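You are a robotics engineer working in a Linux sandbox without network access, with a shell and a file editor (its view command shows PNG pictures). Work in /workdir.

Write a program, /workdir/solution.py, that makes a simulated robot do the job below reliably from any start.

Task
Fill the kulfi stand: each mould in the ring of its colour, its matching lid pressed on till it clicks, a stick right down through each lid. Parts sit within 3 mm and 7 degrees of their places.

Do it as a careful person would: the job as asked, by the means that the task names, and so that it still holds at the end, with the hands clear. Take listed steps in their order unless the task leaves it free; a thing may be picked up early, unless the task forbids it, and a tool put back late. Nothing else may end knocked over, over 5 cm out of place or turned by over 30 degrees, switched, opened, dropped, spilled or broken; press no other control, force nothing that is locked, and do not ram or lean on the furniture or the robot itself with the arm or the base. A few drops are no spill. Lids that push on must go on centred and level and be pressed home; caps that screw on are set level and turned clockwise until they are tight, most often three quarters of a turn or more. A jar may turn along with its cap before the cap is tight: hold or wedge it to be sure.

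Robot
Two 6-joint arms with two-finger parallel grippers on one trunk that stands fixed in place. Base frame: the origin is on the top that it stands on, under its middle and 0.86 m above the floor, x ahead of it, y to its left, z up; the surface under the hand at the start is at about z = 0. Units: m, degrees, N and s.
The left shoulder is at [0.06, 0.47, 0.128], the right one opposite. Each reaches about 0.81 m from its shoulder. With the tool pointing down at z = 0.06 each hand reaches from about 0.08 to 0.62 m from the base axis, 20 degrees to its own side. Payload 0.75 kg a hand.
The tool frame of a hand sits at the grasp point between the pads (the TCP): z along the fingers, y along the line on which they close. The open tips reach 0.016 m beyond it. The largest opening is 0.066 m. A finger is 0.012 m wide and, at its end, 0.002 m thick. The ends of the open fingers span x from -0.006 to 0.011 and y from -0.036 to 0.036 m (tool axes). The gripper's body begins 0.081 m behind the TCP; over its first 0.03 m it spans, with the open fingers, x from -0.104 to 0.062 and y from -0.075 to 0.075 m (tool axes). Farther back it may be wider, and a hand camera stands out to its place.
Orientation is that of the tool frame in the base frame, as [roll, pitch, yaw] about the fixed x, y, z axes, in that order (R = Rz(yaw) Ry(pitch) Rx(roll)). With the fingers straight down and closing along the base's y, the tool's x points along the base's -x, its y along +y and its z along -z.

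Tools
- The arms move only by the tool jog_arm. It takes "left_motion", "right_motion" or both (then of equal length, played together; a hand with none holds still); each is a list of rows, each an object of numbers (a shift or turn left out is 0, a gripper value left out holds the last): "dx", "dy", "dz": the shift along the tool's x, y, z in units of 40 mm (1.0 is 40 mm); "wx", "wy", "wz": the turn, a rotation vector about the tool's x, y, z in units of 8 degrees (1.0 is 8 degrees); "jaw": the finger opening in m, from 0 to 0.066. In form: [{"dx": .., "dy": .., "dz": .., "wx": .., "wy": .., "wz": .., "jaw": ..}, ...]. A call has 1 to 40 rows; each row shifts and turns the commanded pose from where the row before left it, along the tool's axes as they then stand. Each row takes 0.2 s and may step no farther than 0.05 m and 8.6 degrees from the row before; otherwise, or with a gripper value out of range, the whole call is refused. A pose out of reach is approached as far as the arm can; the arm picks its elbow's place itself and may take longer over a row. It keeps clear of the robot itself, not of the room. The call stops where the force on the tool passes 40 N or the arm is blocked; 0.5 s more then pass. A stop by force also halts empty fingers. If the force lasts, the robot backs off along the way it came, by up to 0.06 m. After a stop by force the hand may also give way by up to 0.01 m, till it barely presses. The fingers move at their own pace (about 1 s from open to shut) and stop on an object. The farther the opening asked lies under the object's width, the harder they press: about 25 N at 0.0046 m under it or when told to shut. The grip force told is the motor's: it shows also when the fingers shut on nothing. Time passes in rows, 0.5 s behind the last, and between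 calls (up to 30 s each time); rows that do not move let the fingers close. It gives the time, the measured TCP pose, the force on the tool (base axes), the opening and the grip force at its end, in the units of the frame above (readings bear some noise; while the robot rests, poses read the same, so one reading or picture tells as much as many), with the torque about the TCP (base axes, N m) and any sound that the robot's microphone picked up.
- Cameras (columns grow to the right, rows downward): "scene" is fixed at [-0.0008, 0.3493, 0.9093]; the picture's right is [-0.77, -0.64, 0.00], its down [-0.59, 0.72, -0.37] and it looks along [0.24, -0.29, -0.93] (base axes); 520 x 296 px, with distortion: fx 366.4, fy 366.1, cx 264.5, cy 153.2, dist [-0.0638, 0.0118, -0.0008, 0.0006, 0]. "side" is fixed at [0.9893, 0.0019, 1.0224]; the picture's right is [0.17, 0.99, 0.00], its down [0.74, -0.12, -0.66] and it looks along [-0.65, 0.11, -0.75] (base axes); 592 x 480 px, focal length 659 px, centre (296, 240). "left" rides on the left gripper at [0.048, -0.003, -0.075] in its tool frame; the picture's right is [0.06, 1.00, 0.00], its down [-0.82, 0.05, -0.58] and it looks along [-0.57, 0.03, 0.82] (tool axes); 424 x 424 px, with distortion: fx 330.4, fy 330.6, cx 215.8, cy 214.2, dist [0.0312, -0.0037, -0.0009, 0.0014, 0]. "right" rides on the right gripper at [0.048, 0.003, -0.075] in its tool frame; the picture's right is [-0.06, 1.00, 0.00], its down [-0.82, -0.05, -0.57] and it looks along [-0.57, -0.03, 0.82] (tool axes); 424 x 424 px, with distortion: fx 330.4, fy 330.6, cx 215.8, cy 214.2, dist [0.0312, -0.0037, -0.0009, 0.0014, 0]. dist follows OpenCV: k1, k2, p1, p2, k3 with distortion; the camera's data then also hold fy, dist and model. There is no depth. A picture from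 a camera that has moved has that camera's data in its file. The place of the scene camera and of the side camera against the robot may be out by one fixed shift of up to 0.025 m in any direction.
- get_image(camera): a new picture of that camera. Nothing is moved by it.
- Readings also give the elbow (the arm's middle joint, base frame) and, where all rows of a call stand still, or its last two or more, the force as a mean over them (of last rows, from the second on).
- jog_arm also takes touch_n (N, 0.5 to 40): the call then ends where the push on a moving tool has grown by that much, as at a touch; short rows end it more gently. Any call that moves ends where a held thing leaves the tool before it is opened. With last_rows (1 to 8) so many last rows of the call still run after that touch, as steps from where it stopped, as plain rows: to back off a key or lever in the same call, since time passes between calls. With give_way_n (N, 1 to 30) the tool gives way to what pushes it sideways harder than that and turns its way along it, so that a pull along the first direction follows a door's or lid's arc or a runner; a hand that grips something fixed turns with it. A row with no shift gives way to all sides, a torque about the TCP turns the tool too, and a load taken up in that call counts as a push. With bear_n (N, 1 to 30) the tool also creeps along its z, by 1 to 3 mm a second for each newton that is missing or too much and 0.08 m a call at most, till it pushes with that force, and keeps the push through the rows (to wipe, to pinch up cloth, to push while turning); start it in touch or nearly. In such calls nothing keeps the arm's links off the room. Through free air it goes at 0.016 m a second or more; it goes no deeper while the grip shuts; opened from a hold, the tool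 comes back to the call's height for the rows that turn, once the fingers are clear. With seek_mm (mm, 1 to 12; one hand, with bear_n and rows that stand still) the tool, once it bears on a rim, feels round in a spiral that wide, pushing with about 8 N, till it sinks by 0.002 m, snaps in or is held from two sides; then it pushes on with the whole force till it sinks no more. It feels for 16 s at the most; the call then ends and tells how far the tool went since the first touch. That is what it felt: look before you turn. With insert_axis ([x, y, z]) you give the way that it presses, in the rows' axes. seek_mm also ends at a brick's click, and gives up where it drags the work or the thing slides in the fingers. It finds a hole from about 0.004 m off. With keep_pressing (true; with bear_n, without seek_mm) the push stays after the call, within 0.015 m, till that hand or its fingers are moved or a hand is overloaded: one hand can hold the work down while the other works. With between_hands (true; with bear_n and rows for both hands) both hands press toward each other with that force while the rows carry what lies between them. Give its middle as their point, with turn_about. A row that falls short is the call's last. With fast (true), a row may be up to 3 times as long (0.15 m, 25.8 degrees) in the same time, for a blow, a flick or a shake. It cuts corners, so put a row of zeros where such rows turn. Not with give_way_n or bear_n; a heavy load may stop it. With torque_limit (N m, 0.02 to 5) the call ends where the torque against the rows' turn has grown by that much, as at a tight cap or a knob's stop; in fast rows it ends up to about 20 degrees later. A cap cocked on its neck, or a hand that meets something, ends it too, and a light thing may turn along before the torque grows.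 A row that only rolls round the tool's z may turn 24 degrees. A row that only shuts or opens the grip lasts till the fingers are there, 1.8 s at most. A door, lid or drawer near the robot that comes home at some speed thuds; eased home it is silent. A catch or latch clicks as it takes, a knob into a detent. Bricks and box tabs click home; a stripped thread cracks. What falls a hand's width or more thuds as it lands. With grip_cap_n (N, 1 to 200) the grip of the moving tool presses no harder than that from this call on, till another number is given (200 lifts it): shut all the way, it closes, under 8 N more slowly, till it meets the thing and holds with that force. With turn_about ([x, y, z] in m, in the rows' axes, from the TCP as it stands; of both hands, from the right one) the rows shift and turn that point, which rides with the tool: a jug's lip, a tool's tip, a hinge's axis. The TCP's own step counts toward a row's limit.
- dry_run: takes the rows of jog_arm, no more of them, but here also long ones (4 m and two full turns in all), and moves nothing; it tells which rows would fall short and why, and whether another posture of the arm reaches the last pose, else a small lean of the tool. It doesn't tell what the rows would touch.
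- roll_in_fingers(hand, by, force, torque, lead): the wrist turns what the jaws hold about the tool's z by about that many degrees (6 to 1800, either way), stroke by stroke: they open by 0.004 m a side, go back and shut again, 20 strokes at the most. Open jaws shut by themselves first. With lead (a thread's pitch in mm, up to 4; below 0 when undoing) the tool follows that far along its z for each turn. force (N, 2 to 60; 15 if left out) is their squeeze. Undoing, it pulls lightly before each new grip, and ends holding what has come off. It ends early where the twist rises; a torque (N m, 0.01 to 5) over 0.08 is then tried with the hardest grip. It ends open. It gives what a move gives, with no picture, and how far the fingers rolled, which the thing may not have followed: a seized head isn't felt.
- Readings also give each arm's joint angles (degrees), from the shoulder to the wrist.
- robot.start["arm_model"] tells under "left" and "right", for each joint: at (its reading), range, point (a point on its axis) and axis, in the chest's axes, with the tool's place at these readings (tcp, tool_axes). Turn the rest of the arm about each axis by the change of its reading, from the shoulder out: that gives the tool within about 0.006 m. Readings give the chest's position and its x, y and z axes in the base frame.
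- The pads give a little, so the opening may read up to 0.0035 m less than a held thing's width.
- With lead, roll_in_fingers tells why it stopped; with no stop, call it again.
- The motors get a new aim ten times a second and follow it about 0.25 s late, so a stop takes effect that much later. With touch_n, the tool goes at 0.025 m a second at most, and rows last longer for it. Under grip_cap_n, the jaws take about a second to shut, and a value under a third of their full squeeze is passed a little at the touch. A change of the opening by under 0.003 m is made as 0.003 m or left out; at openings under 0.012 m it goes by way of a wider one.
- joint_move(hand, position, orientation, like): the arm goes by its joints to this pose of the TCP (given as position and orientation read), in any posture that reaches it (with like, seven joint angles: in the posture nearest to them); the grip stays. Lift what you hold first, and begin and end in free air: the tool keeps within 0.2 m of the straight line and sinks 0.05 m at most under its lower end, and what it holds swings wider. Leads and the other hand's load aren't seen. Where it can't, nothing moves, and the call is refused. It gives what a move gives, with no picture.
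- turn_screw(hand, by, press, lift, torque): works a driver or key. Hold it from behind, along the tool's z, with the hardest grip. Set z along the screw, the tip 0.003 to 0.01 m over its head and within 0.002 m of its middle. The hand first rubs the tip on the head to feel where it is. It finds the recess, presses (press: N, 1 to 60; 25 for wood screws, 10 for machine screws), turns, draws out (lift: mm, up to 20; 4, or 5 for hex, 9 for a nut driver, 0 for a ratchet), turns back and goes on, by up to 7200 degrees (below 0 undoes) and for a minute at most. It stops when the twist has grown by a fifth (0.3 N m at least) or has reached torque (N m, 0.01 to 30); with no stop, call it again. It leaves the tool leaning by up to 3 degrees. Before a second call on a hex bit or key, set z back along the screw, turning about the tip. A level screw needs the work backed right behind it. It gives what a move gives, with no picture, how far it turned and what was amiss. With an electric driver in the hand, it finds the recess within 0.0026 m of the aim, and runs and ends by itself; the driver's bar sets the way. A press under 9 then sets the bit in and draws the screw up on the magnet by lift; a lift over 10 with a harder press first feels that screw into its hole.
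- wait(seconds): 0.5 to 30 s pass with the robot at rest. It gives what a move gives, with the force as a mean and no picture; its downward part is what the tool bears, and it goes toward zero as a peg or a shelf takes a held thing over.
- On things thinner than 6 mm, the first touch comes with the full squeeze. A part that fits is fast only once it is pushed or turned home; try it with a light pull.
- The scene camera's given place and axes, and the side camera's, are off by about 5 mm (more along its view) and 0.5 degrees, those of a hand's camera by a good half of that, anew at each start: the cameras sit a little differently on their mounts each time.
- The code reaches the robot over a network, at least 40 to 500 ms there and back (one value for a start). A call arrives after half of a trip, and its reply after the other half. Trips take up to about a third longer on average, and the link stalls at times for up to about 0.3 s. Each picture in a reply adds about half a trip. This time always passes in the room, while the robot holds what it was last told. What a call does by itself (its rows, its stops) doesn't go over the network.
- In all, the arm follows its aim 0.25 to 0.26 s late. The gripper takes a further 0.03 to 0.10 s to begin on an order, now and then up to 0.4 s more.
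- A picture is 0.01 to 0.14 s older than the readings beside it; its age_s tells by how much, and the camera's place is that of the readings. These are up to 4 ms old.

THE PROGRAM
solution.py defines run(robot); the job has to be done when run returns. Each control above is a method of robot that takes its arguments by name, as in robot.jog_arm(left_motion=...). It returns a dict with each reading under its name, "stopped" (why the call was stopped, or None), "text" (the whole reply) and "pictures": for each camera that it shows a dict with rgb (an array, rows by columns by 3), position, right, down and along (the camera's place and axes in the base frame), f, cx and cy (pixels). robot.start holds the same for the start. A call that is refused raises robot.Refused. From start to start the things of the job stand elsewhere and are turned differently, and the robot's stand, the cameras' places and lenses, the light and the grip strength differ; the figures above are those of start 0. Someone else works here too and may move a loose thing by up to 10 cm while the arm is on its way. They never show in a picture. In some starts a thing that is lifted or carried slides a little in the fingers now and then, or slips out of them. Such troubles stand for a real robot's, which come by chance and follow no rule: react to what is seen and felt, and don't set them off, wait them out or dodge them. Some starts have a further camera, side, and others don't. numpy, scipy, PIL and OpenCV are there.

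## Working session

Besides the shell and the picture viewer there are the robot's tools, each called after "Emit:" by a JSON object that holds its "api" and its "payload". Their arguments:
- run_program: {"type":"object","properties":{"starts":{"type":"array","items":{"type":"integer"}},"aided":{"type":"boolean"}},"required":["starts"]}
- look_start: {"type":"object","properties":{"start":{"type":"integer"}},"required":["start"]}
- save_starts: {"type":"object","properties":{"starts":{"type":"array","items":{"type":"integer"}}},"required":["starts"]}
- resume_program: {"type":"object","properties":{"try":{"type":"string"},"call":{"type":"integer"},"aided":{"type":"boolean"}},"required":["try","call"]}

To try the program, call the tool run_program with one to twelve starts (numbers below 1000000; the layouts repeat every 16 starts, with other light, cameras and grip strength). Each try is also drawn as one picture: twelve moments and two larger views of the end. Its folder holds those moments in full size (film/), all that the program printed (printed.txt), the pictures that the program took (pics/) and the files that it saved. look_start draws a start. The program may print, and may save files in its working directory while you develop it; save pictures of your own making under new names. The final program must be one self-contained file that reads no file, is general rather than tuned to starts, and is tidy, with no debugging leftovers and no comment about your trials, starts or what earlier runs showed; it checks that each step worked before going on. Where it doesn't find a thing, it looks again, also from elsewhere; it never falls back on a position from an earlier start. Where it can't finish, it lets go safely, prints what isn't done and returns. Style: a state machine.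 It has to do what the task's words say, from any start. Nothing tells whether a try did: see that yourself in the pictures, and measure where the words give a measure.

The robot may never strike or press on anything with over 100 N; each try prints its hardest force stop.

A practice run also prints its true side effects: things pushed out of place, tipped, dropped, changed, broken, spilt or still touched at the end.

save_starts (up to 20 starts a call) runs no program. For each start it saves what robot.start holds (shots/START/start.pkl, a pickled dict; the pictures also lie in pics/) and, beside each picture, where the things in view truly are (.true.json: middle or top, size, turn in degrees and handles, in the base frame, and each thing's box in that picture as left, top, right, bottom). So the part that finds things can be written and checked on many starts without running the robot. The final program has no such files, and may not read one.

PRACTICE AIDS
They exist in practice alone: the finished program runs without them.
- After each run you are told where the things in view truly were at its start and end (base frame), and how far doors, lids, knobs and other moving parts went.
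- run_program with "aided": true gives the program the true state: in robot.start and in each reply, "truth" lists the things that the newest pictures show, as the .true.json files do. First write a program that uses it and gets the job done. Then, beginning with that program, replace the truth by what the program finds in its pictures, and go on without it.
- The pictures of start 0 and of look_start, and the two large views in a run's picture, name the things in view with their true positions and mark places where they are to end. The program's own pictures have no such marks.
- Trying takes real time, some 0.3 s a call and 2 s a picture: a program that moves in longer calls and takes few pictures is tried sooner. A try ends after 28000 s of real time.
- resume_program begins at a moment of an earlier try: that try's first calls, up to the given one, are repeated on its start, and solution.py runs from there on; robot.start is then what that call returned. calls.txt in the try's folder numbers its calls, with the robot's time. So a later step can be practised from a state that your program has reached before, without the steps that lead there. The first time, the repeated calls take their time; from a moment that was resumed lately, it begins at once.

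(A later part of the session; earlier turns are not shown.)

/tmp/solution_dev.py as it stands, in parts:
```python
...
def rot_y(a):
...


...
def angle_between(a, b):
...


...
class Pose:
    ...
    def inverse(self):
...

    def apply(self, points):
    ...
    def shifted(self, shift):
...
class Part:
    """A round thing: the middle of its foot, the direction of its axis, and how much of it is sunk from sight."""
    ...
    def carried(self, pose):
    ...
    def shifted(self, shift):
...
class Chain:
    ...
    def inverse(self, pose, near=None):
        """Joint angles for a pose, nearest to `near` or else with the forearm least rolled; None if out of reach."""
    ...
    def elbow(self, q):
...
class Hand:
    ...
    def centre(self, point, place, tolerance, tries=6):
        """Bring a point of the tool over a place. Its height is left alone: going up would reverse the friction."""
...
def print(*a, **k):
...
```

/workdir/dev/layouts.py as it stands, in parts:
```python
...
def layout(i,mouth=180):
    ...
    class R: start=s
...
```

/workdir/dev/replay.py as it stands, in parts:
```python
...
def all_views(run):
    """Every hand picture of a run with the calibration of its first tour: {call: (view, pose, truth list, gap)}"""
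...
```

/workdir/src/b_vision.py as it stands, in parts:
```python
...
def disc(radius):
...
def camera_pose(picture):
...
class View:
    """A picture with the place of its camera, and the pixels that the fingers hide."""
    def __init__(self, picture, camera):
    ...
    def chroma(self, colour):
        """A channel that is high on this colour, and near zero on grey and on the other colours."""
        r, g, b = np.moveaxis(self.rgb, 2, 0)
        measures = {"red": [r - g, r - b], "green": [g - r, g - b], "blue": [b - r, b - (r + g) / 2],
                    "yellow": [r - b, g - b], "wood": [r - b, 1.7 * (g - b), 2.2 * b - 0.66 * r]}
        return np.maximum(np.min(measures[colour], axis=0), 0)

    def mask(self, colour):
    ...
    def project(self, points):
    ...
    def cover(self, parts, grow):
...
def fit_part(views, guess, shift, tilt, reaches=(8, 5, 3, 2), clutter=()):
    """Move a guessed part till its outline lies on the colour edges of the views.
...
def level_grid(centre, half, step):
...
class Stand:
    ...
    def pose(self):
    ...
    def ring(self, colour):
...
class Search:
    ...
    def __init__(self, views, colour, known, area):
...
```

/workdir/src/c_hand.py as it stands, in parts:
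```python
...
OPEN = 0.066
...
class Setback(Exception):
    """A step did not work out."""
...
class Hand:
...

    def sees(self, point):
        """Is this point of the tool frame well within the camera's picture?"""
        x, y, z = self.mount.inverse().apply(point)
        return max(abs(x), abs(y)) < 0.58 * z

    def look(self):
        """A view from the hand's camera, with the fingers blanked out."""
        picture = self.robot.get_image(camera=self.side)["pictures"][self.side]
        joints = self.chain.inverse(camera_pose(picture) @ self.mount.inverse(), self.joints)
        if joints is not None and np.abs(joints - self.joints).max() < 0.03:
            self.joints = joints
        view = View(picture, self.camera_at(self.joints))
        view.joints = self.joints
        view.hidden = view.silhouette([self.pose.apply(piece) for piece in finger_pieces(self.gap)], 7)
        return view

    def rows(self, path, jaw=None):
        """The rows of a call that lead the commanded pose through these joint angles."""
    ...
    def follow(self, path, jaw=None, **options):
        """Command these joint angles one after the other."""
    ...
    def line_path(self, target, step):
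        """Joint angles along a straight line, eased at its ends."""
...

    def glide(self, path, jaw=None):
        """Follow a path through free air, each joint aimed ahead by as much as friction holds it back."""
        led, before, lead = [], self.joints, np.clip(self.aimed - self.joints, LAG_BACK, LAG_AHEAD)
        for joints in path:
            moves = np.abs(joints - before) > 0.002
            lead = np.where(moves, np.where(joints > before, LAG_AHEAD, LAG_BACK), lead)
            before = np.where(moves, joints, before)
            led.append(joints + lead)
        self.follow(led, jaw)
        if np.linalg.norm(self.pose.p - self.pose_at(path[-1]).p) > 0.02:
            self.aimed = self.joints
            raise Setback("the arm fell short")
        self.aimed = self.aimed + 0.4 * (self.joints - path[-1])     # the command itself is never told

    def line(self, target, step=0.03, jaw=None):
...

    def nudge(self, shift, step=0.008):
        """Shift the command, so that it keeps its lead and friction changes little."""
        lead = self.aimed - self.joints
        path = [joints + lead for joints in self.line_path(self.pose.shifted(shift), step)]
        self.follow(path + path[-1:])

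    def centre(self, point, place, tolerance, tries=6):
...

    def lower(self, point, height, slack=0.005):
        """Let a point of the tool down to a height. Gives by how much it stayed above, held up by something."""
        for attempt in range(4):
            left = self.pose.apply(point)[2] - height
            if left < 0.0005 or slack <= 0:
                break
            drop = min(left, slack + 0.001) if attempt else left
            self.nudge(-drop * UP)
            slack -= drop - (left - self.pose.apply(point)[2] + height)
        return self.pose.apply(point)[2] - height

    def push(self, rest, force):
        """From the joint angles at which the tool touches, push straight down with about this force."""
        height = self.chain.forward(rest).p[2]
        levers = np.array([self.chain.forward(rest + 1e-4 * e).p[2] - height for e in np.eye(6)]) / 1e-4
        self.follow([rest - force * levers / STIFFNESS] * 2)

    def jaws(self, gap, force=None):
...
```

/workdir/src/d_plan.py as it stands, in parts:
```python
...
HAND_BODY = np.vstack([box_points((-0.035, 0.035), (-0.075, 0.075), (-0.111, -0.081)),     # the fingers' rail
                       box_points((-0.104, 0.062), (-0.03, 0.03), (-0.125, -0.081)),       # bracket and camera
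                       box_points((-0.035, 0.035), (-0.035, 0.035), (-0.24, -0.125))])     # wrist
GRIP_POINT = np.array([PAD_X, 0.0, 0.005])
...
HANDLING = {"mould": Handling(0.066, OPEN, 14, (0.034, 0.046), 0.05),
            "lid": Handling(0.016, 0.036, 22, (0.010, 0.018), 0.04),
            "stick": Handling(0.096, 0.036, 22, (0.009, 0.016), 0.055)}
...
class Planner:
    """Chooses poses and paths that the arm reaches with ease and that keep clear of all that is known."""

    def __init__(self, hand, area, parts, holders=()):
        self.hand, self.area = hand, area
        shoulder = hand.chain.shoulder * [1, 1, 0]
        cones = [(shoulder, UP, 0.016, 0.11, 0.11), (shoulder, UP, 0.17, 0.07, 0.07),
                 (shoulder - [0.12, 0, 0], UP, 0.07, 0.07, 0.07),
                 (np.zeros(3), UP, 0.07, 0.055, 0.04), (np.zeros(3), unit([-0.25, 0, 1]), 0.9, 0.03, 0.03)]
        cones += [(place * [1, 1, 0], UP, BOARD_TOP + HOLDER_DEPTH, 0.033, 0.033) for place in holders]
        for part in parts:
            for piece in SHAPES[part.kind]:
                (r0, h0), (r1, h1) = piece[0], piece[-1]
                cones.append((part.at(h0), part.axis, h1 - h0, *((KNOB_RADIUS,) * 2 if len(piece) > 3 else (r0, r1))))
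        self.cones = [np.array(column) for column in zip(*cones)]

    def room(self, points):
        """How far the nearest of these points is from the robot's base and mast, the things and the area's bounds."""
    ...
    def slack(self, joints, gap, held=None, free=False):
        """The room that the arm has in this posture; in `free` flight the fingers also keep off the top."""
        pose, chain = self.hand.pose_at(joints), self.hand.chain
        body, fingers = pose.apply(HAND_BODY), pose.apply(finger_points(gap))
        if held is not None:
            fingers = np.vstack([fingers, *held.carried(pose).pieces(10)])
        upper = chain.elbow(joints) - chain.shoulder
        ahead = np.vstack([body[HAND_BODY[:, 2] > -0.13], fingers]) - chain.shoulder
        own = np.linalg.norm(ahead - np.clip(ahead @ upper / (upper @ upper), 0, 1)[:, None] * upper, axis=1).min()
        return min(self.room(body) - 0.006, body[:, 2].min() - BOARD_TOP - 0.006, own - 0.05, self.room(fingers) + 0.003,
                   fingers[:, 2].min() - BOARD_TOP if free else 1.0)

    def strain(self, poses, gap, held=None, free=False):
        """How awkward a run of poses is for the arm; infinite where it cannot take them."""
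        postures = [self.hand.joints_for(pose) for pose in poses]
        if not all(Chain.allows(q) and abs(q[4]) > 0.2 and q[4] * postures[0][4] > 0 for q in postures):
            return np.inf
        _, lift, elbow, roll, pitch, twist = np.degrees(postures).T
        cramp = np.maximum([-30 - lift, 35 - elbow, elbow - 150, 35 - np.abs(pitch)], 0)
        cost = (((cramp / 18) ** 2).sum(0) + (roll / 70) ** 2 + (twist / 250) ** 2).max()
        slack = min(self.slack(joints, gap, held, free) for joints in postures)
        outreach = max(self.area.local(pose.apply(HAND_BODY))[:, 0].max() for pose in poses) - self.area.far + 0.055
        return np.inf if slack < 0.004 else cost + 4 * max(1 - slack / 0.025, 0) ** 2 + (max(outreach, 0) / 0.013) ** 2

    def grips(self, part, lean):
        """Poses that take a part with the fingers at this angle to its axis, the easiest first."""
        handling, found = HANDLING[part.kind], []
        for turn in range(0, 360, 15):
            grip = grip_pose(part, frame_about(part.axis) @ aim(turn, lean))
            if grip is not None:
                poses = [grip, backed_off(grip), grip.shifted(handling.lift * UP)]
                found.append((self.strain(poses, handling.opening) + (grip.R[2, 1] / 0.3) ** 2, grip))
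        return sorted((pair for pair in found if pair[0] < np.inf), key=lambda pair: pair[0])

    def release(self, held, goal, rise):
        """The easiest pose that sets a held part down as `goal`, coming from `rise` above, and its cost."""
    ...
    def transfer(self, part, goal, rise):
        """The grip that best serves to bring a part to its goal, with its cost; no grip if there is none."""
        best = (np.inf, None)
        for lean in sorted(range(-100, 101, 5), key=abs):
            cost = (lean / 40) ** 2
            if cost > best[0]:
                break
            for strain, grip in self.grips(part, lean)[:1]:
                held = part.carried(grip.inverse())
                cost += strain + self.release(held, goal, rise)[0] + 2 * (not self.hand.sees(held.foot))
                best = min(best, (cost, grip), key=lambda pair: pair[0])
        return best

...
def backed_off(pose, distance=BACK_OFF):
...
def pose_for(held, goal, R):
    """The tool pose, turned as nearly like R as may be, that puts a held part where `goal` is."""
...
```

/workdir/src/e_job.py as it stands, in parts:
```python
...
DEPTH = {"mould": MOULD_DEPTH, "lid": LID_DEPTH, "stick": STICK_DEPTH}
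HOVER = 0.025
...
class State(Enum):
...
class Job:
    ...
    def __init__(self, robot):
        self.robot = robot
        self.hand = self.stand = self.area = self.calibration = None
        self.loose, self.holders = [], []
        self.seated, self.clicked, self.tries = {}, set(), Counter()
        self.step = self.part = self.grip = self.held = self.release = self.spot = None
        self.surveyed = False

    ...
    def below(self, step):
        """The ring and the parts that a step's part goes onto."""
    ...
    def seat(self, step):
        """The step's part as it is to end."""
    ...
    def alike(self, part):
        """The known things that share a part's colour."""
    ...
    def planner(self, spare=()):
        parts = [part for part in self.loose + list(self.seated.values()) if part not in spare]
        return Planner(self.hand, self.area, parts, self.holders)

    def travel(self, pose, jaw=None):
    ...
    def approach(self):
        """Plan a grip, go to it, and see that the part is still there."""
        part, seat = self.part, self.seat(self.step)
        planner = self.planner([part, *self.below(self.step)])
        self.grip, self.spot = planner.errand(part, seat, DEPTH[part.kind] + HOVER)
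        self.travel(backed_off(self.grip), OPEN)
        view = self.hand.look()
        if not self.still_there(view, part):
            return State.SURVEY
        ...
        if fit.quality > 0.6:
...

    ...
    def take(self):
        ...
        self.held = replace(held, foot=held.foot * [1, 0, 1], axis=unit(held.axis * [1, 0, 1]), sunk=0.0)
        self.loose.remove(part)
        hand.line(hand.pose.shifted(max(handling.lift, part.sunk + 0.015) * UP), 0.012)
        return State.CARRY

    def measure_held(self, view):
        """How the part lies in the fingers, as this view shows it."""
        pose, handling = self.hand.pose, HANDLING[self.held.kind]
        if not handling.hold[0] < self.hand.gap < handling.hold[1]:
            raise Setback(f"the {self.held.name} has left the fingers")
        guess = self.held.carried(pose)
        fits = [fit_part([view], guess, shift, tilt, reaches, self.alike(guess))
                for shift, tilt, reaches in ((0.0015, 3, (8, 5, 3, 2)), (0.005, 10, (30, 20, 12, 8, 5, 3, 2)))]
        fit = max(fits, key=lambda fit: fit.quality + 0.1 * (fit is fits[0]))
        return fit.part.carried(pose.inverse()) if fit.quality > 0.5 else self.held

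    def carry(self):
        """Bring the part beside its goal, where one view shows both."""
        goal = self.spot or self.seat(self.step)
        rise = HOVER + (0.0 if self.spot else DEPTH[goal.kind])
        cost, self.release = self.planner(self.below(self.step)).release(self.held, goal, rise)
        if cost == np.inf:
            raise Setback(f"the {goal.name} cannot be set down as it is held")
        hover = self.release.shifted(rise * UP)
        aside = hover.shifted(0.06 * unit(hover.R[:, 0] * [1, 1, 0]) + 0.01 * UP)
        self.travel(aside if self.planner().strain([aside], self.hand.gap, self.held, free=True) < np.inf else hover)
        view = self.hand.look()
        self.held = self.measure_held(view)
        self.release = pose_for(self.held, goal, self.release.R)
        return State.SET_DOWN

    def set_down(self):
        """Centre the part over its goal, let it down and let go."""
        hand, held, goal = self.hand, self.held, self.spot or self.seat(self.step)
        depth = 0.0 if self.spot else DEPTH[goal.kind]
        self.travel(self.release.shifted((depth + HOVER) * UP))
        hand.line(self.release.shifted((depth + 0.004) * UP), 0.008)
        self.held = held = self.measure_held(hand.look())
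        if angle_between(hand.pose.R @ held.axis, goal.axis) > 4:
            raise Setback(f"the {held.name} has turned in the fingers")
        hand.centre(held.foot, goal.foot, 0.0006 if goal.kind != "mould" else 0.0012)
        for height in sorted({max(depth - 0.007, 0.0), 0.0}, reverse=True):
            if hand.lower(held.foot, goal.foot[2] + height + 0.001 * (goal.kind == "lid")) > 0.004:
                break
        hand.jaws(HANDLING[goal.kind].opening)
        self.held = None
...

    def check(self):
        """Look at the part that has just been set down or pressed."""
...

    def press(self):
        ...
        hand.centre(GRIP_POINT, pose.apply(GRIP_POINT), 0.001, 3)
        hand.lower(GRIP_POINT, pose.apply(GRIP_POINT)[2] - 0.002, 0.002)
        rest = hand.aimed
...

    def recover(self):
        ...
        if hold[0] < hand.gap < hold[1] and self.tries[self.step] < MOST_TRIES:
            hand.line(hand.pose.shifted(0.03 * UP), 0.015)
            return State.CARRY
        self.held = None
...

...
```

View /tmp/m.png

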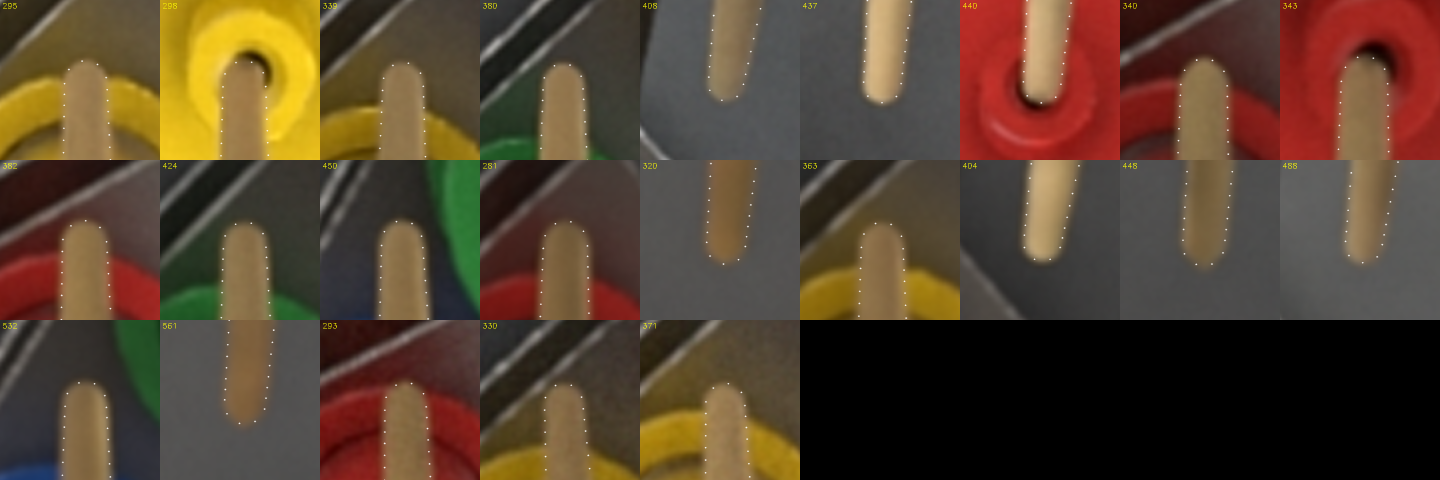

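```bash
cd /workdir && cat > /tmp/t13.py <<'P'
import sys,re,json; sys.path.insert(0,'/workdir/dev')
from layouts import *
for i in range(16):
    s,H,S,parts=layout(i); row=[]
    pic=s['pictures']['left']; v=View(pic,camera_pose(pic)); hsv=v.hsv
    grey=(hsv[...,1]<.25)&(hsv[...,2]>.2)
    g=v.project(level_grid(np.append(S.centre[:2],.008),.11,.01).reshape(-1,3)); ok=(g>2).all(1)&(g<420).all(1); px=np.int32(g[ok]); col=v.rgb[px[:,1],px[:,0]]; col=col[grey[px[:,1],px[:,0]]]
    def ratio(m):
        c=v.rgb[cv2.erode(m.astype(np.uint8),disc(2))>0]
        return 'none' if len(c)<20 else 'g/r %.2f b/r %.2f %.2f %.2f r %3.0f'%(np.median(c[:,1]/c[:,0]),*np.percentile(c[:,2]/c[:,0],[5,50,95]),np.median(c[:,0]))
    near=v.cover([p for p in parts if p.kind=='stick'],12)
    pic2=s['pictures']['right']; 
    print(i,'board',np.median(col,0) if len(col)>5 else None,'| yellow',ratio(v.mask('yellow')&v.cover([p for p in parts if p.colour=='yellow']+[S.ring('yellow')],15)),'| wood',ratio(v.mask('wood')&near))
for run in('011_start12','011_start0','011_start1','011_start2'):
    from replay import *
    J,V,log=all_views(run); Y=[];W=[];B=[]
    for n,v in V.items():
        er=lambda m: v.rgb[cv2.erode(m.astype(np.uint8),disc(2))>0]
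        Y.append(er(v.mask('yellow')&v.cover([Part('mould','yellow',J.stand.ring('yellow').foot,UP)],20)))
        if v.gap<.0135 and v.gap>.012: W.append(er(v.mask('wood')&v.cover([Part('stick','wood',v.pose.apply([.003,0,.1]),-v.pose.R[:,2])],8)))
        B.append(er((v.hsv[...,1]<.25)&(v.hsv[...,2]>.22))[::50])
    f=lambda c:'g/r %s b/r %s'%(np.percentile(c[:,1]/c[:,0],[5,50,95]),np.percentile(c[:,2]/c[:,0],[5,50,95]))
    print(run,'Y',f(np.vstack(Y)),'W',f(np.vstack(W)),'grey',np.median(np.vstack(B),0))
P
python3 /tmp/t13.py
```

```text
0 board [91.5 93.  93. ] | yellow g/r 0.83 b/r 0.14 0.16 0.31 r 235 | wood none
1 board [82. 82. 81.] | yellow g/r 0.81 b/r 0.07 0.16 0.26 r 213 | wood none
2 board [97. 96. 97.] | yellow g/r 0.82 b/r 0.12 0.16 0.32 r 242 | wood none
3 board [105. 103. 107.] | yellow g/r 0.85 b/r 0.18 0.20 0.28 r 254 | wood none
4 board [83. 85. 88.] | yellow g/r 0.84 b/r 0.05 0.15 0.30 r 213 | wood none
5 board [106. 109. 113.] | yellow g/r 0.89 b/r 0.19 0.23 0.32 r 255 | wood none
6 board [79. 82. 85.] | yellow g/r 0.85 b/r 0.14 0.17 0.33 r 204 | wood none
7 board [ 99. 100. 102.] | yellow g/r 0.84 b/r 0.15 0.16 0.34 r 255 | wood none
8 board [95. 96. 99.] | yellow g/r 0.84 b/r 0.16 0.20 0.31 r 228 | wood none
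9 board [100.   96.5  94. ] | yellow g/r 0.82 b/r 0.13 0.15 0.33 r 254 | wood none
10 board [84. 83. 86.] | yellow g/r 0.85 b/r 0.20 0.23 0.31 r 224 | wood none
11 board [78.  79.  80.5] | yellow g/r 0.83 b/r 0.14 0.17 0.28 r 199 | wood none
12 board [94. 96. 98.] | yellow none | wood none
13 board [85. 84. 85.] | yellow g/r 0.82 b/r 0.13 0.17 0.28 r 222 | wood none
14 board [82.5 83.  86. ] | yellow g/r 0.82 b/r 0.12 0.15 0.32 r 216 | wood none
15 board [82.  82.5 85. ] | yellow g/r 0.83 b/r 0.15 0.17 0.29 r 216 | wood noneTraceback (most recent call last):
  File "/tmp/t13.py", line 16, in <module>
    J,V,log=all_views(run); Y=[];W=[];B=[]
            ~~~~~~~~~^^^^^
  File "/workdir/dev/replay.py", line 34, in all_views
    J,views,truth,log=tour(run); H=J.hand; R=J.robot; out={}
                      ~~~~^^^^^
  File "/workdir/dev/replay.py", line 6, in tour
    log=pickle.load(open(f'/workdir/runs/{run}/log.pkl','rb'))
                    ~~~~^^^^^^^^^^^^^^^^^^^^^^^^^^^^^^^^^^^^^
FileNotFoundError: [Errno 2] No such file or directory: '/workdir/runs/<function run at 0x7f76cac38040>/log.pkl'
```

```bash
cd /workdir && sed -i '/^for i in range(16)/,/^    print(i,/d; s/^    from replay import \*//; s/^from layouts import \*/from replay import */' /tmp/t13.py && python3 /tmp/t13.py
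```

```text
011_start12 Y g/r [0.73 0.82 0.84] b/r [0.01 0.13 0.25] W g/r [0.78 0.81 0.84] b/r [0.48 0.53 0.59] grey [90. 88. 86.]
011_start0 Y g/r [0.81 0.83 0.84] b/r [0.12 0.17 0.28] W g/r [0.78 0.81 0.84] b/r [0.47 0.52 0.57] grey [80. 79. 77.]
011_start1 Y g/r [0.73 0.8  0.82] b/r [0.01 0.12 0.24] W g/r [0.77 0.8  0.84] b/r [0.46 0.51 0.59] grey [80. 77. 75.]
011_start2 Y g/r [0.74 0.8  0.82] b/r [0.04 0.12 0.25] W g/r [0.76 0.8  0.83] b/r [0.44 0.51 0.56] grey [80. 77. 76.]
```

```bash
cd /workdir && python3 - <<'P'
s=open('src/b_vision.py').read()
s=s.replace("2.2 * b - 0.66 * r]","2 * b - r / 2]")
open('src/b_vision.py','w').write(s)

s=open('src/c_hand.py').read()
old=s[s.index("    def sees(self, point):"):s.index("    def look(self):")]
new='''    def sees(self, held):
        """Does the camera show the foot of a part that is held like this, clear of the rest of it?"""
        foot, top = self.mount.inverse().apply([held.foot, held.at(held.height)])
        return np.abs(foot[:2]).max() < 0.58 * foot[2] and (held.kind != "stick" or angle_between(foot, top) > 13)

'''
s=s.replace(old,new)
s=s.replace('''    def glide(self, path, jaw=None):''','''    def reaches(self, target):
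        """Does the robot's own check allow a short, straight move to this pose?"""
        reply = self.robot.dry_run(**{f"{self.side}_motion": self.rows(self.line_path(target, 0.03))})
        return f"{self.side} hand would fall short" not in reply

    def glide(self, path, jaw=None):''')
s=s.replace('''    def nudge(self, shift, step=0.008):''','''    def nudge(self, shift, step=0.008, **options):''')
s=s.replace('''        self.follow(path + path[-1:])
''','''        self.follow(path + path[-1:], **options)
''')
old=s[s.index("    def lower(self"):s.index("    def push(self")]
new='''    def lower(self, point, height, force, step=0.004):
        """Let a point of the tool down to a height, unless it meets this force. Gives by how much it stayed above."""
        slack = 0.003 + force / 4000
        for attempt in range(4):
            left = self.pose.apply(point)[2] - height
            if left < 0.0005 or slack <= 0:
                break
            drop = min(left, slack + 0.001) if attempt else left
            try:
                self.nudge(-drop * UP, step, touch_n=force)
            except Setback:
                break
            slack -= drop - (left - self.pose.apply(point)[2] + height)
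        return self.pose.apply(point)[2] - height

'''
s=s.replace(old,new)
open('src/c_hand.py','w').write(s)

s=open('src/d_plan.py').read()
s=s.replace('''    def __init__(self, hand, area, parts, holders=()):
        self.hand, self.area = hand, area
''','''    def __init__(self, hand, area, parts, holders=(), failed_grips=()):
        self.hand, self.area, self.failed_grips = hand, area, failed_grips
''')
old=s[s.index("        upper = chain.elbow(joints)"):s.index("    def strain(")]
new='''        upper = chain.elbow(joints) - chain.shoulder
        ahead = np.vstack([body[HAND_BODY[:, 2] > -0.13], fingers]) - chain.shoulder
        off_arm = np.linalg.norm(ahead - np.clip(ahead @ upper / (upper @ upper), 0, 1)[:, None] * upper, axis=1).min()
        off_base = np.linalg.norm(backed_off(pose, 0.06).p - chain.shoulder + 0.078 * UP)
        return min(self.room(body) - 0.006, body[:, 2].min() - BOARD_TOP - 0.006, off_arm - 0.05, off_base - 0.175,
                   self.room(fingers) + 0.003, fingers[:, 2].min() - BOARD_TOP if free else 1.0)

'''
s=s.replace(old,new)
s=s.replace('''                found.append((self.strain(poses, handling.opening) + (grip.R[2, 1] / 0.3) ** 2, grip))
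''','''                failures = sum(np.linalg.norm(other.p - grip.p) < 0.015 and np.trace(other.R.T @ grip.R) > 2.92
                               for other in self.failed_grips)
                found.append((self.strain(poses, handling.opening) + (grip.R[2, 1] / 0.3) ** 2 + 6 * failures, grip))
''')
s=s.replace('''            for strain, grip in self.grips(part, lean)[:1]:
                held = part.carried(grip.inverse())
                cost += strain + self.release(held, goal, rise)[0] + 2 * (not self.hand.sees(held.foot))
''','''            for strain, grip in self.grips(part, lean)[:1]:
                held = part.carried(grip.inverse())
                blind = goal.sunk > 0 and not self.hand.sees(held)
                cost += strain + self.release(held, goal, rise)[0] + blind * (20 if part.kind == "stick" else 2)
''')
open('src/d_plan.py','w').write(s)

s=open('src/e_job.py').read()
s=s.replace("self.loose, self.holders = [], []","self.loose, self.holders, self.failed_grips = [], [], []")
s=s.replace("return Planner(self.hand, self.area, parts, self.holders)","return Planner(self.hand, self.area, parts, self.holders, self.failed_grips)")
s=s.replace('''        self.travel(backed_off(self.grip), OPEN)
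        view = self.hand.look()
''','''        self.failed_grips.append(self.grip)
        self.travel(backed_off(self.grip), OPEN)
        if not self.hand.reaches(self.grip):
            return State.CHOOSE
        view = self.hand.look()
''')
s=s.replace('''        self.loose.remove(part)
        hand.line(''','''        self.loose.remove(part)
        self.failed_grips.pop()
        hand.line(''')
old=s[s.index("    def measure_held("):s.index("    def check(self):")]
new='''    def measure_held(self, view):
        """Find anew how the part lies in the fingers; it may have slid or swung about the pads."""
        pose, handling = self.hand.pose, HANDLING[self.held.kind]
        if not handling.hold[0] < self.hand.gap < handling.hold[1]:
            raise Setback(f"the {self.held.name} has left the fingers")
        clutter, fits = self.alike(self.held), []
        for swing in (0, -6, 6, -12, 12, -20, 20):
            R = rot_y(np.radians(swing))
            guess = self.held.carried(pose @ Pose(GRIP_POINT - R @ GRIP_POINT, R))
            fits.append(fit_part([view], guess, 0.003, 6, (20, 12, 8, 5, 3, 2), clutter))
            if len(fits) > 2 and max(fit.quality for fit in fits) > 0.9:
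                break
        fit = max(fits, key=lambda fit: fit.quality + 0.03 * (fit is fits[0]))
        if fit.quality < 0.7:
            raise Setback(f"the {self.held.name} cannot be made out in the fingers")
        self.held = fit.part.carried(pose.inverse())

    def goal(self):
        """Where the held part is to be set down, and how deep it goes in."""
        return (self.spot, 0.0) if self.spot else (self.seat(self.step), DEPTH[self.step[0]])

    def carry(self):
        """Bring the part over its goal, and see how it is held there."""
        goal, depth = self.goal()
        cost, self.release = self.planner(self.below(self.step)).release(self.held, goal, depth + HOVER)
        if cost == np.inf:
            raise Setback(f"the {goal.name} cannot be set down as it is held")
        self.travel(self.release.shifted((depth + HOVER) * UP))
        view = self.hand.look()
        self.measure_held(view)
        if goal.kind == "stick" and not self.spot:
            view.hidden |= view.cover([self.held.carried(self.hand.pose)], 3)
            ring, mould, lid = self.below(self.step)
            fit = fit_part([view], lid, (0.0015, 0.0015, 0.0004), 1.5, (8, 5, 3, 2), [ring, mould])
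            if fit.quality > 0.7:
                self.seated["lid", lid.colour] = fit.part
        return State.SET_DOWN

    def set_down(self):
        """Centre the part over its goal, let it down while feeling for resistance, and let go."""
        hand, (goal, depth) = self.hand, self.goal()
        self.release = pose_for(self.held, goal, self.release.R)
        hand.line(self.release.shifted((depth + 0.005) * UP), 0.008)
        self.measure_held(hand.look())
        held, entry = self.held, self.held.at(0.0 if depth else self.held.height / 2)
        if angle_between(hand.pose.R @ held.axis, goal.axis) > 4:
            raise Setback(f"the {held.name} has turned in the fingers")
        place = goal.at(0.0 if depth else goal.height / 2)
        hand.centre(entry, place, 0.0012 if goal.kind == "mould" else 0.0006)
        if depth > 0.02:
            if hand.lower(entry, place[2] + depth - 0.009, 6, 0.002) > 0.003:
                raise Setback(f"the {held.name} does not go in")
            hand.centre(entry, place, 0.0012, 2)
        if hand.lower(entry, place[2] + 0.001 * (goal.kind == "lid"), 9) > 0.004:
            raise Setback(f"the {held.name} does not go down")
        hand.jaws(HANDLING[goal.kind].opening)
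        self.held = None
        hand.line(backed_off(hand.pose, 0.04), 0.015)
        if self.spot:
            self.loose.append(self.spot)
            return State.SURVEY
        self.seated[self.step] = goal
        return State.CHECK

'''
s=s.replace(old,new)
s=s.replace("hand.lower(GRIP_POINT, pose.apply(GRIP_POINT)[2] - 0.002, 0.002)","hand.nudge((pose.p[2] - 0.002 - hand.pose.p[2]) * UP)")
s=s.replace('''            hand.line(hand.pose.shifted(0.03 * UP), 0.015)
            return State.CARRY''','''            goal, depth = self.goal()
            sunk = goal.bottom + depth - self.held.carried(hand.pose).bottom
            hand.line(hand.pose.shifted(max(sunk + HOVER, 0.01) * UP), 0.012)
            return State.CARRY''')
open('src/e_job.py','w').write(s)
P
cat dev/t_plan.py; sed -i 's/^_wrap(Hand, .lower., lambda h, r, point, height, \*a:/_wrap(Hand, "lower", lambda h, r, point, height, *a, **k:/' dev/hooks.py
```

```text
from layouts import *
import time
def desc(H,P):
    if P is None: return 'None'
    z=P.R[:,2]; hd=heading_of(np.cross(P.R[:,1],UP)); ln=np.degrees(np.arctan2(z@toward(hd),-z[2]))
    return f"hd{hd:5.0f} ln{ln:4.0f} roll{np.degrees(np.arcsin(P.R[2,1])):4.0f} x{P.apply(HAND_BODY)[:,0].max()*1000:.0f} q{np.degrees(H.joints_for(P)).round().astype(int).tolist()}"
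RISE={'mould':.06,'lid':.03,'stick':.095}
for i in map(int,sys.argv[1:]):
    s,H,S,parts=layout(i); A=Area(S); holders=[p.foot for p in parts if p.kind=='stick']; seated=[]
    print('layout',i)
    order=sorted([p for p in parts if p.kind=='mould'],key=lambda p:p.tilt>45)+[p for p in parts if p.kind=='lid']+[p for p in parts if p.kind=='stick'][::-1]
    k=0
    for p in order:
        col=p.colour
        if p.kind=='stick': col=COLOURS[::-1][k]; k+=1
        z={'mould':.0175,'lid':.0835,'stick':.026}[p.kind]; goal=Part(p.kind,p.colour,S.ring(col).foot*[1,1,0]+z*UP,UP)
        parts.remove(p); A.take_in(p); t=time.time()
        Pl=Planner(H,A,parts+[q for q in seated if flat_distance(q.foot,goal.foot)>.01],holders)
        cost,G=Pl.transfer(p,goal,RISE[p.kind]); R=None
        if G is not None: R=Pl.release(p.carried(G.inverse()),goal,RISE[p.kind])[1]
        if (cost>2.0 and p.kind!="mould") or len(sys.argv)<3: print(f"  {p.name:12s} {(p.middle*1000).round()} t{p.tilt:3.0f} c{cost:5.1f} {desc(H,G)} -> {desc(H,R)} {time.time()-t:.1f}s")
        seated.append(goal)
```

```bash
cd /workdir && ls && cat build.sh && wc -l src/*.py dev/*.py && cat src/a_base.py
```

```text
build.sh
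dev
pics
runs
shots
solution.py
src
start0
#!/bin/sh
# build.sh [dev]  -> solution.py
cd /workdir && python3 - "$1" <<'P'
import sys,glob
text="\n\n\n".join(open(f).read().strip("\n") for f in sorted(glob.glob("src/*.py")))+"\n"
if sys.argv[1]=="dev": text+=open("dev/hooks.py").read()
open("solution.py","w").write(text); compile(text,"solution.py","exec"); print(len(text.splitlines()),"lines")
P
   231 src/a_base.py
   345 src/b_vision.py
   234 src/c_hand.py
   231 src/d_plan.py
   389 src/e_job.py
    67 dev/ba.py
    39 dev/base.py
    29 dev/em.py
    38 dev/exp.py
    33 dev/geo.py
    84 dev/hooks.py
    20 dev/kin.py
    20 dev/layouts.py
    13 dev/mont.py
    55 dev/replay.py
    23 dev/t_cal.py
    13 dev/t_dbg.py
    20 dev/t_lying.py
    22 dev/t_plan.py
    11 dev/t_survey.py
    12 dev/t_tour.py
    28 dev/t_tour2.py
    76 dev/vis.py
  2033 total
"""Fill the kulfi stand: moulds into their rings, lids pressed on, sticks through the lids.

One arm does the job. It first calibrates itself and its hand camera on the stand's rings; then a
state machine takes part after part: look, grip, see how it is held, put in place, look again.
Lengths are in metres; headings and leans are in degrees, joint angles in radians.
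"""
from collections import Counter
from dataclasses import dataclass, replace
from enum import Enum, auto

import cv2
import numpy as np
from scipy.ndimage import map_coordinates
from scipy.optimize import least_squares
from scipy.spatial.transform import Rotation

# ---------------------------------------------------------------------------------------- parts

COLOURS = ("blue", "green", "yellow", "red")
BOARD_TOP = 0.008
RING_TOP, RING_DEPTH, RING_OUTER, RING_INNER, RING_PITCH = 0.055, 0.0054, 0.028, 0.0194, 0.068
MOULD_HEIGHT, MOULD_FOOT, MOULD_MOUTH = 0.075, 0.0152, 0.02205
LID_RADIUS, LID_DISC, LID_HEIGHT, BOSS_RADIUS = 0.02535, 0.0113, 0.023, 0.0075
BORE_RADIUS, BORE_TOP = 0.00265, 0.0209
SHAFT_RADIUS, SHAFT_LENGTH, KNOB_RADIUS, STICK_LENGTH = 0.0025, 0.079, 0.007, 0.108
STAND_SIZE = np.array([0.284, 0.068, RING_TOP])
MOULD_DEPTH, LID_DEPTH, STICK_DEPTH = 0.0375, 0.009, 0.0805     # how far each goes into or over what takes it
HOLDER_DEPTH = 0.04                                             # how deep the sticks stand in their holder

# Each shape is a list of convex pieces, each given by (radius, height) along the axis.
SHAPES = {
    "mould": [[(MOULD_FOOT, 0.0), (MOULD_MOUTH, MOULD_HEIGHT)]],
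    "lid": [[(LID_RADIUS, 0.0), (LID_RADIUS, LID_DISC)], [(BOSS_RADIUS, LID_DISC), (BOSS_RADIUS, LID_HEIGHT)]],
    "stick": [[(SHAFT_RADIUS, 0.0), (SHAFT_RADIUS, SHAFT_LENGTH)],
              [(0.004, SHAFT_LENGTH), (KNOB_RADIUS, 0.083), (KNOB_RADIUS, 0.104), (0.004, STICK_LENGTH)]],
    "ring": [[(RING_OUTER, 0.0)]],
}

# Hue, its tolerance (degrees) and the least saturation of each material.
HUES = {"red": (2, 12, 0.5), "yellow": (48, 8, 0.55), "green": (127, 22, 0.38), "blue": (219, 13, 0.38),
        "wood": (35, 10, 0.28)}

UP = np.array([0.0, 0.0, 1.0])


# ------------------------------------------------------------------------------------- geometry

def unit(v):
    return np.asarray(v, float) / np.linalg.norm(v)


def rot_x(a):
    c, s = np.cos(a), np.sin(a)
    return np.array([[1, 0, 0], [0, c, -s], [0, s, c]])


def rot_y(a):
    c, s = np.cos(a), np.sin(a)
    return np.array([[c, 0, s], [0, 1, 0], [-s, 0, c]])


def rot_z(a):
    c, s = np.cos(a), np.sin(a)
    return np.array([[c, -s, 0], [s, c, 0], [0, 0, 1]])


def from_rotvec(w):
    return cv2.Rodrigues(np.asarray(w, float))[0]


def to_rotvec(R):
    return Rotation.from_matrix(R).as_rotvec()


def angle_between(a, b):
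    return np.degrees(np.arccos(np.clip(unit(a) @ unit(b), -1, 1)))


def turn_onto(a, b):
    """The least rotation that takes direction a onto direction b."""
    normal = np.cross(a, b)
    return from_rotvec(normal / max(np.linalg.norm(normal), 1e-12) * np.radians(angle_between(a, b)))


def wrap(degrees):
    return (degrees + 180) % 360 - 180


def heading_of(v):
    return np.degrees(np.arctan2(v[1], v[0]))


def toward(heading):
    return np.array([np.cos(np.radians(heading)), np.sin(np.radians(heading)), 0.0])


def flat_distance(a, b):
    return float(np.hypot(a[0] - b[0], a[1] - b[1]))


def aim(heading, lean=0.0):
    """Tool rotation with the fingers down, leaning toward a heading, and the jaws closing level."""
    return rot_z(np.radians(heading)) @ rot_y(-np.radians(lean)) @ np.diag([-1.0, 1.0, -1.0])


def frame_about(axis):
    """A rotation whose z is this axis and whose y is level."""
    return rot_z(np.arctan2(axis[1], axis[0])) @ rot_y(np.arctan2(np.hypot(axis[0], axis[1]), axis[2]))


def circle(radius, height, n=64):
    t = np.arange(n) * 2 * np.pi / n
    return np.column_stack([radius * np.cos(t), radius * np.sin(t), np.full(n, height)])


@dataclass
class Pose:
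    p: np.ndarray
    R: np.ndarray

    def __matmul__(self, other):
        return Pose(self.p + self.R @ other.p, self.R @ other.R)

    def inverse(self):
        return Pose(-self.R.T @ self.p, self.R.T)

    def apply(self, points):
        return self.p + np.asarray(points) @ self.R.T

    def shifted(self, shift):
        return Pose(self.p + shift, self.R)

    def blend(self, other, share):
        return Pose(self.p + share * (other.p - self.p), self.R @ from_rotvec(share * to_rotvec(self.R.T @ other.R)))


@dataclass(eq=False)
class Part:
    """A round thing: the middle of its foot, the direction of its axis, and how much of it is sunk from sight."""
    kind: str
    colour: str
    foot: np.ndarray
    axis: np.ndarray
    sunk: float = 0.0

    @property
    def name(self):
        return self.kind if self.colour == "wood" else f"{self.colour} {self.kind}"

    @property
    def height(self):
        return SHAPES[self.kind][-1][-1][1]

    @property
    def middle(self):
        return self.at(self.height / 2)

    @property
    def tilt(self):
        return angle_between(self.axis, UP)

    def at(self, height):
        return self.foot + height * self.axis

    def carried(self, pose):
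        return replace(self, foot=pose.apply(self.foot), axis=pose.R @ self.axis)

    def shifted(self, shift):
        return replace(self, foot=self.foot + shift)

    def pieces(self, n=64):
        """Points on the rims of each convex piece, as far as it is not sunk."""
        body, pieces = Pose(self.foot, frame_about(self.axis)), []
        for piece in SHAPES[self.kind]:
            radii, heights = np.transpose(piece)
            if heights[-1] >= self.sunk:
                rims = [circle(np.interp(h, heights, radii), h, n) for h in np.maximum(heights, self.sunk)]
                pieces.append(body.apply(np.vstack(rims)))
        return pieces

    @property
    def bottom(self):
        return np.vstack(self.pieces(16))[:, 2].min()


# ----------------------------------------------------------------------------------- kinematics

UPPER_ARM, FOREARM, TOOL_LENGTH = np.array([0.06, 0.0, 0.3]), 0.3, 0.2
FLANGE = np.array([[0.0, 0.0, 1.0], [0.0, 1.0, 0.0], [-1.0, 0.0, 0.0]])
JOINT_LOW = np.radians([-172, -101, 12, -170, -102, -170])
JOINT_HIGH = np.radians([172, 68, 175, 170, 123, 170])


class Chain:
    """One arm's six joints. The right arm is the mirror image of the left."""

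    def __init__(self, side):
        self.sign = 1 if side == "left" else -1
        self.shoulder = np.array([0.06, 0.47 * self.sign, 0.128])

    def forward(self, q):
        upper = rot_z(-self.sign * q[0]) @ rot_y(q[1])
        fore = upper @ rot_y(q[2] - np.pi / 2)
        hand = fore @ rot_x(-self.sign * q[3]) @ rot_y(q[4]) @ rot_x(-self.sign * q[5])
        return Pose(self.shoulder + upper @ UPPER_ARM + FOREARM * fore[:, 0] + TOOL_LENGTH * hand[:, 0], hand @ FLANGE)

    def inverse(self, pose, near=None):
        """Joint angles for a pose, nearest to `near` or else with the forearm least rolled; None if out of reach."""
        wrist = pose.p - TOOL_LENGTH * pose.R[:, 2] - self.shoulder
        span, upper = np.linalg.norm(wrist), np.linalg.norm(UPPER_ARM)
        if not 0.02 < span < upper + FOREARM:
            return None
        crook = np.arctan2(UPPER_ARM[0], UPPER_ARM[2])
        swing = np.arctan2(wrist[1], wrist[0])
        lift = (np.pi / 2 - crook - np.arcsin(wrist[2] / span)
                - np.arccos((upper ** 2 + span ** 2 - FOREARM ** 2) / (2 * upper * span)))
        elbow = np.pi + crook - np.arccos((upper ** 2 + FOREARM ** 2 - span ** 2) / (2 * upper * FOREARM))
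        M = (rot_z(swing) @ rot_y(lift + elbow - np.pi / 2)).T @ pose.R @ FLANGE.T
        postures = [np.array([-self.sign * swing, lift, elbow, -self.sign * np.arctan2(s * M[1, 0], -s * M[2, 0]),
                              s * np.arccos(np.clip(M[0, 0], -1, 1)),
                              -self.sign * np.arctan2(s * M[0, 1], s * M[0, 2])]) for s in (1, -1)]
        return min(postures, key=lambda q: abs(q[3]) if near is None else np.abs(q - near)[3:].sum())

    @staticmethod
    def allows(q):
        return q is not None and bool(np.all(q > JOINT_LOW) and np.all(q < JOINT_HIGH))

    def elbow(self, q):
        return self.shoulder + rot_z(-self.sign * q[0]) @ rot_y(q[1]) @ UPPER_ARM
```

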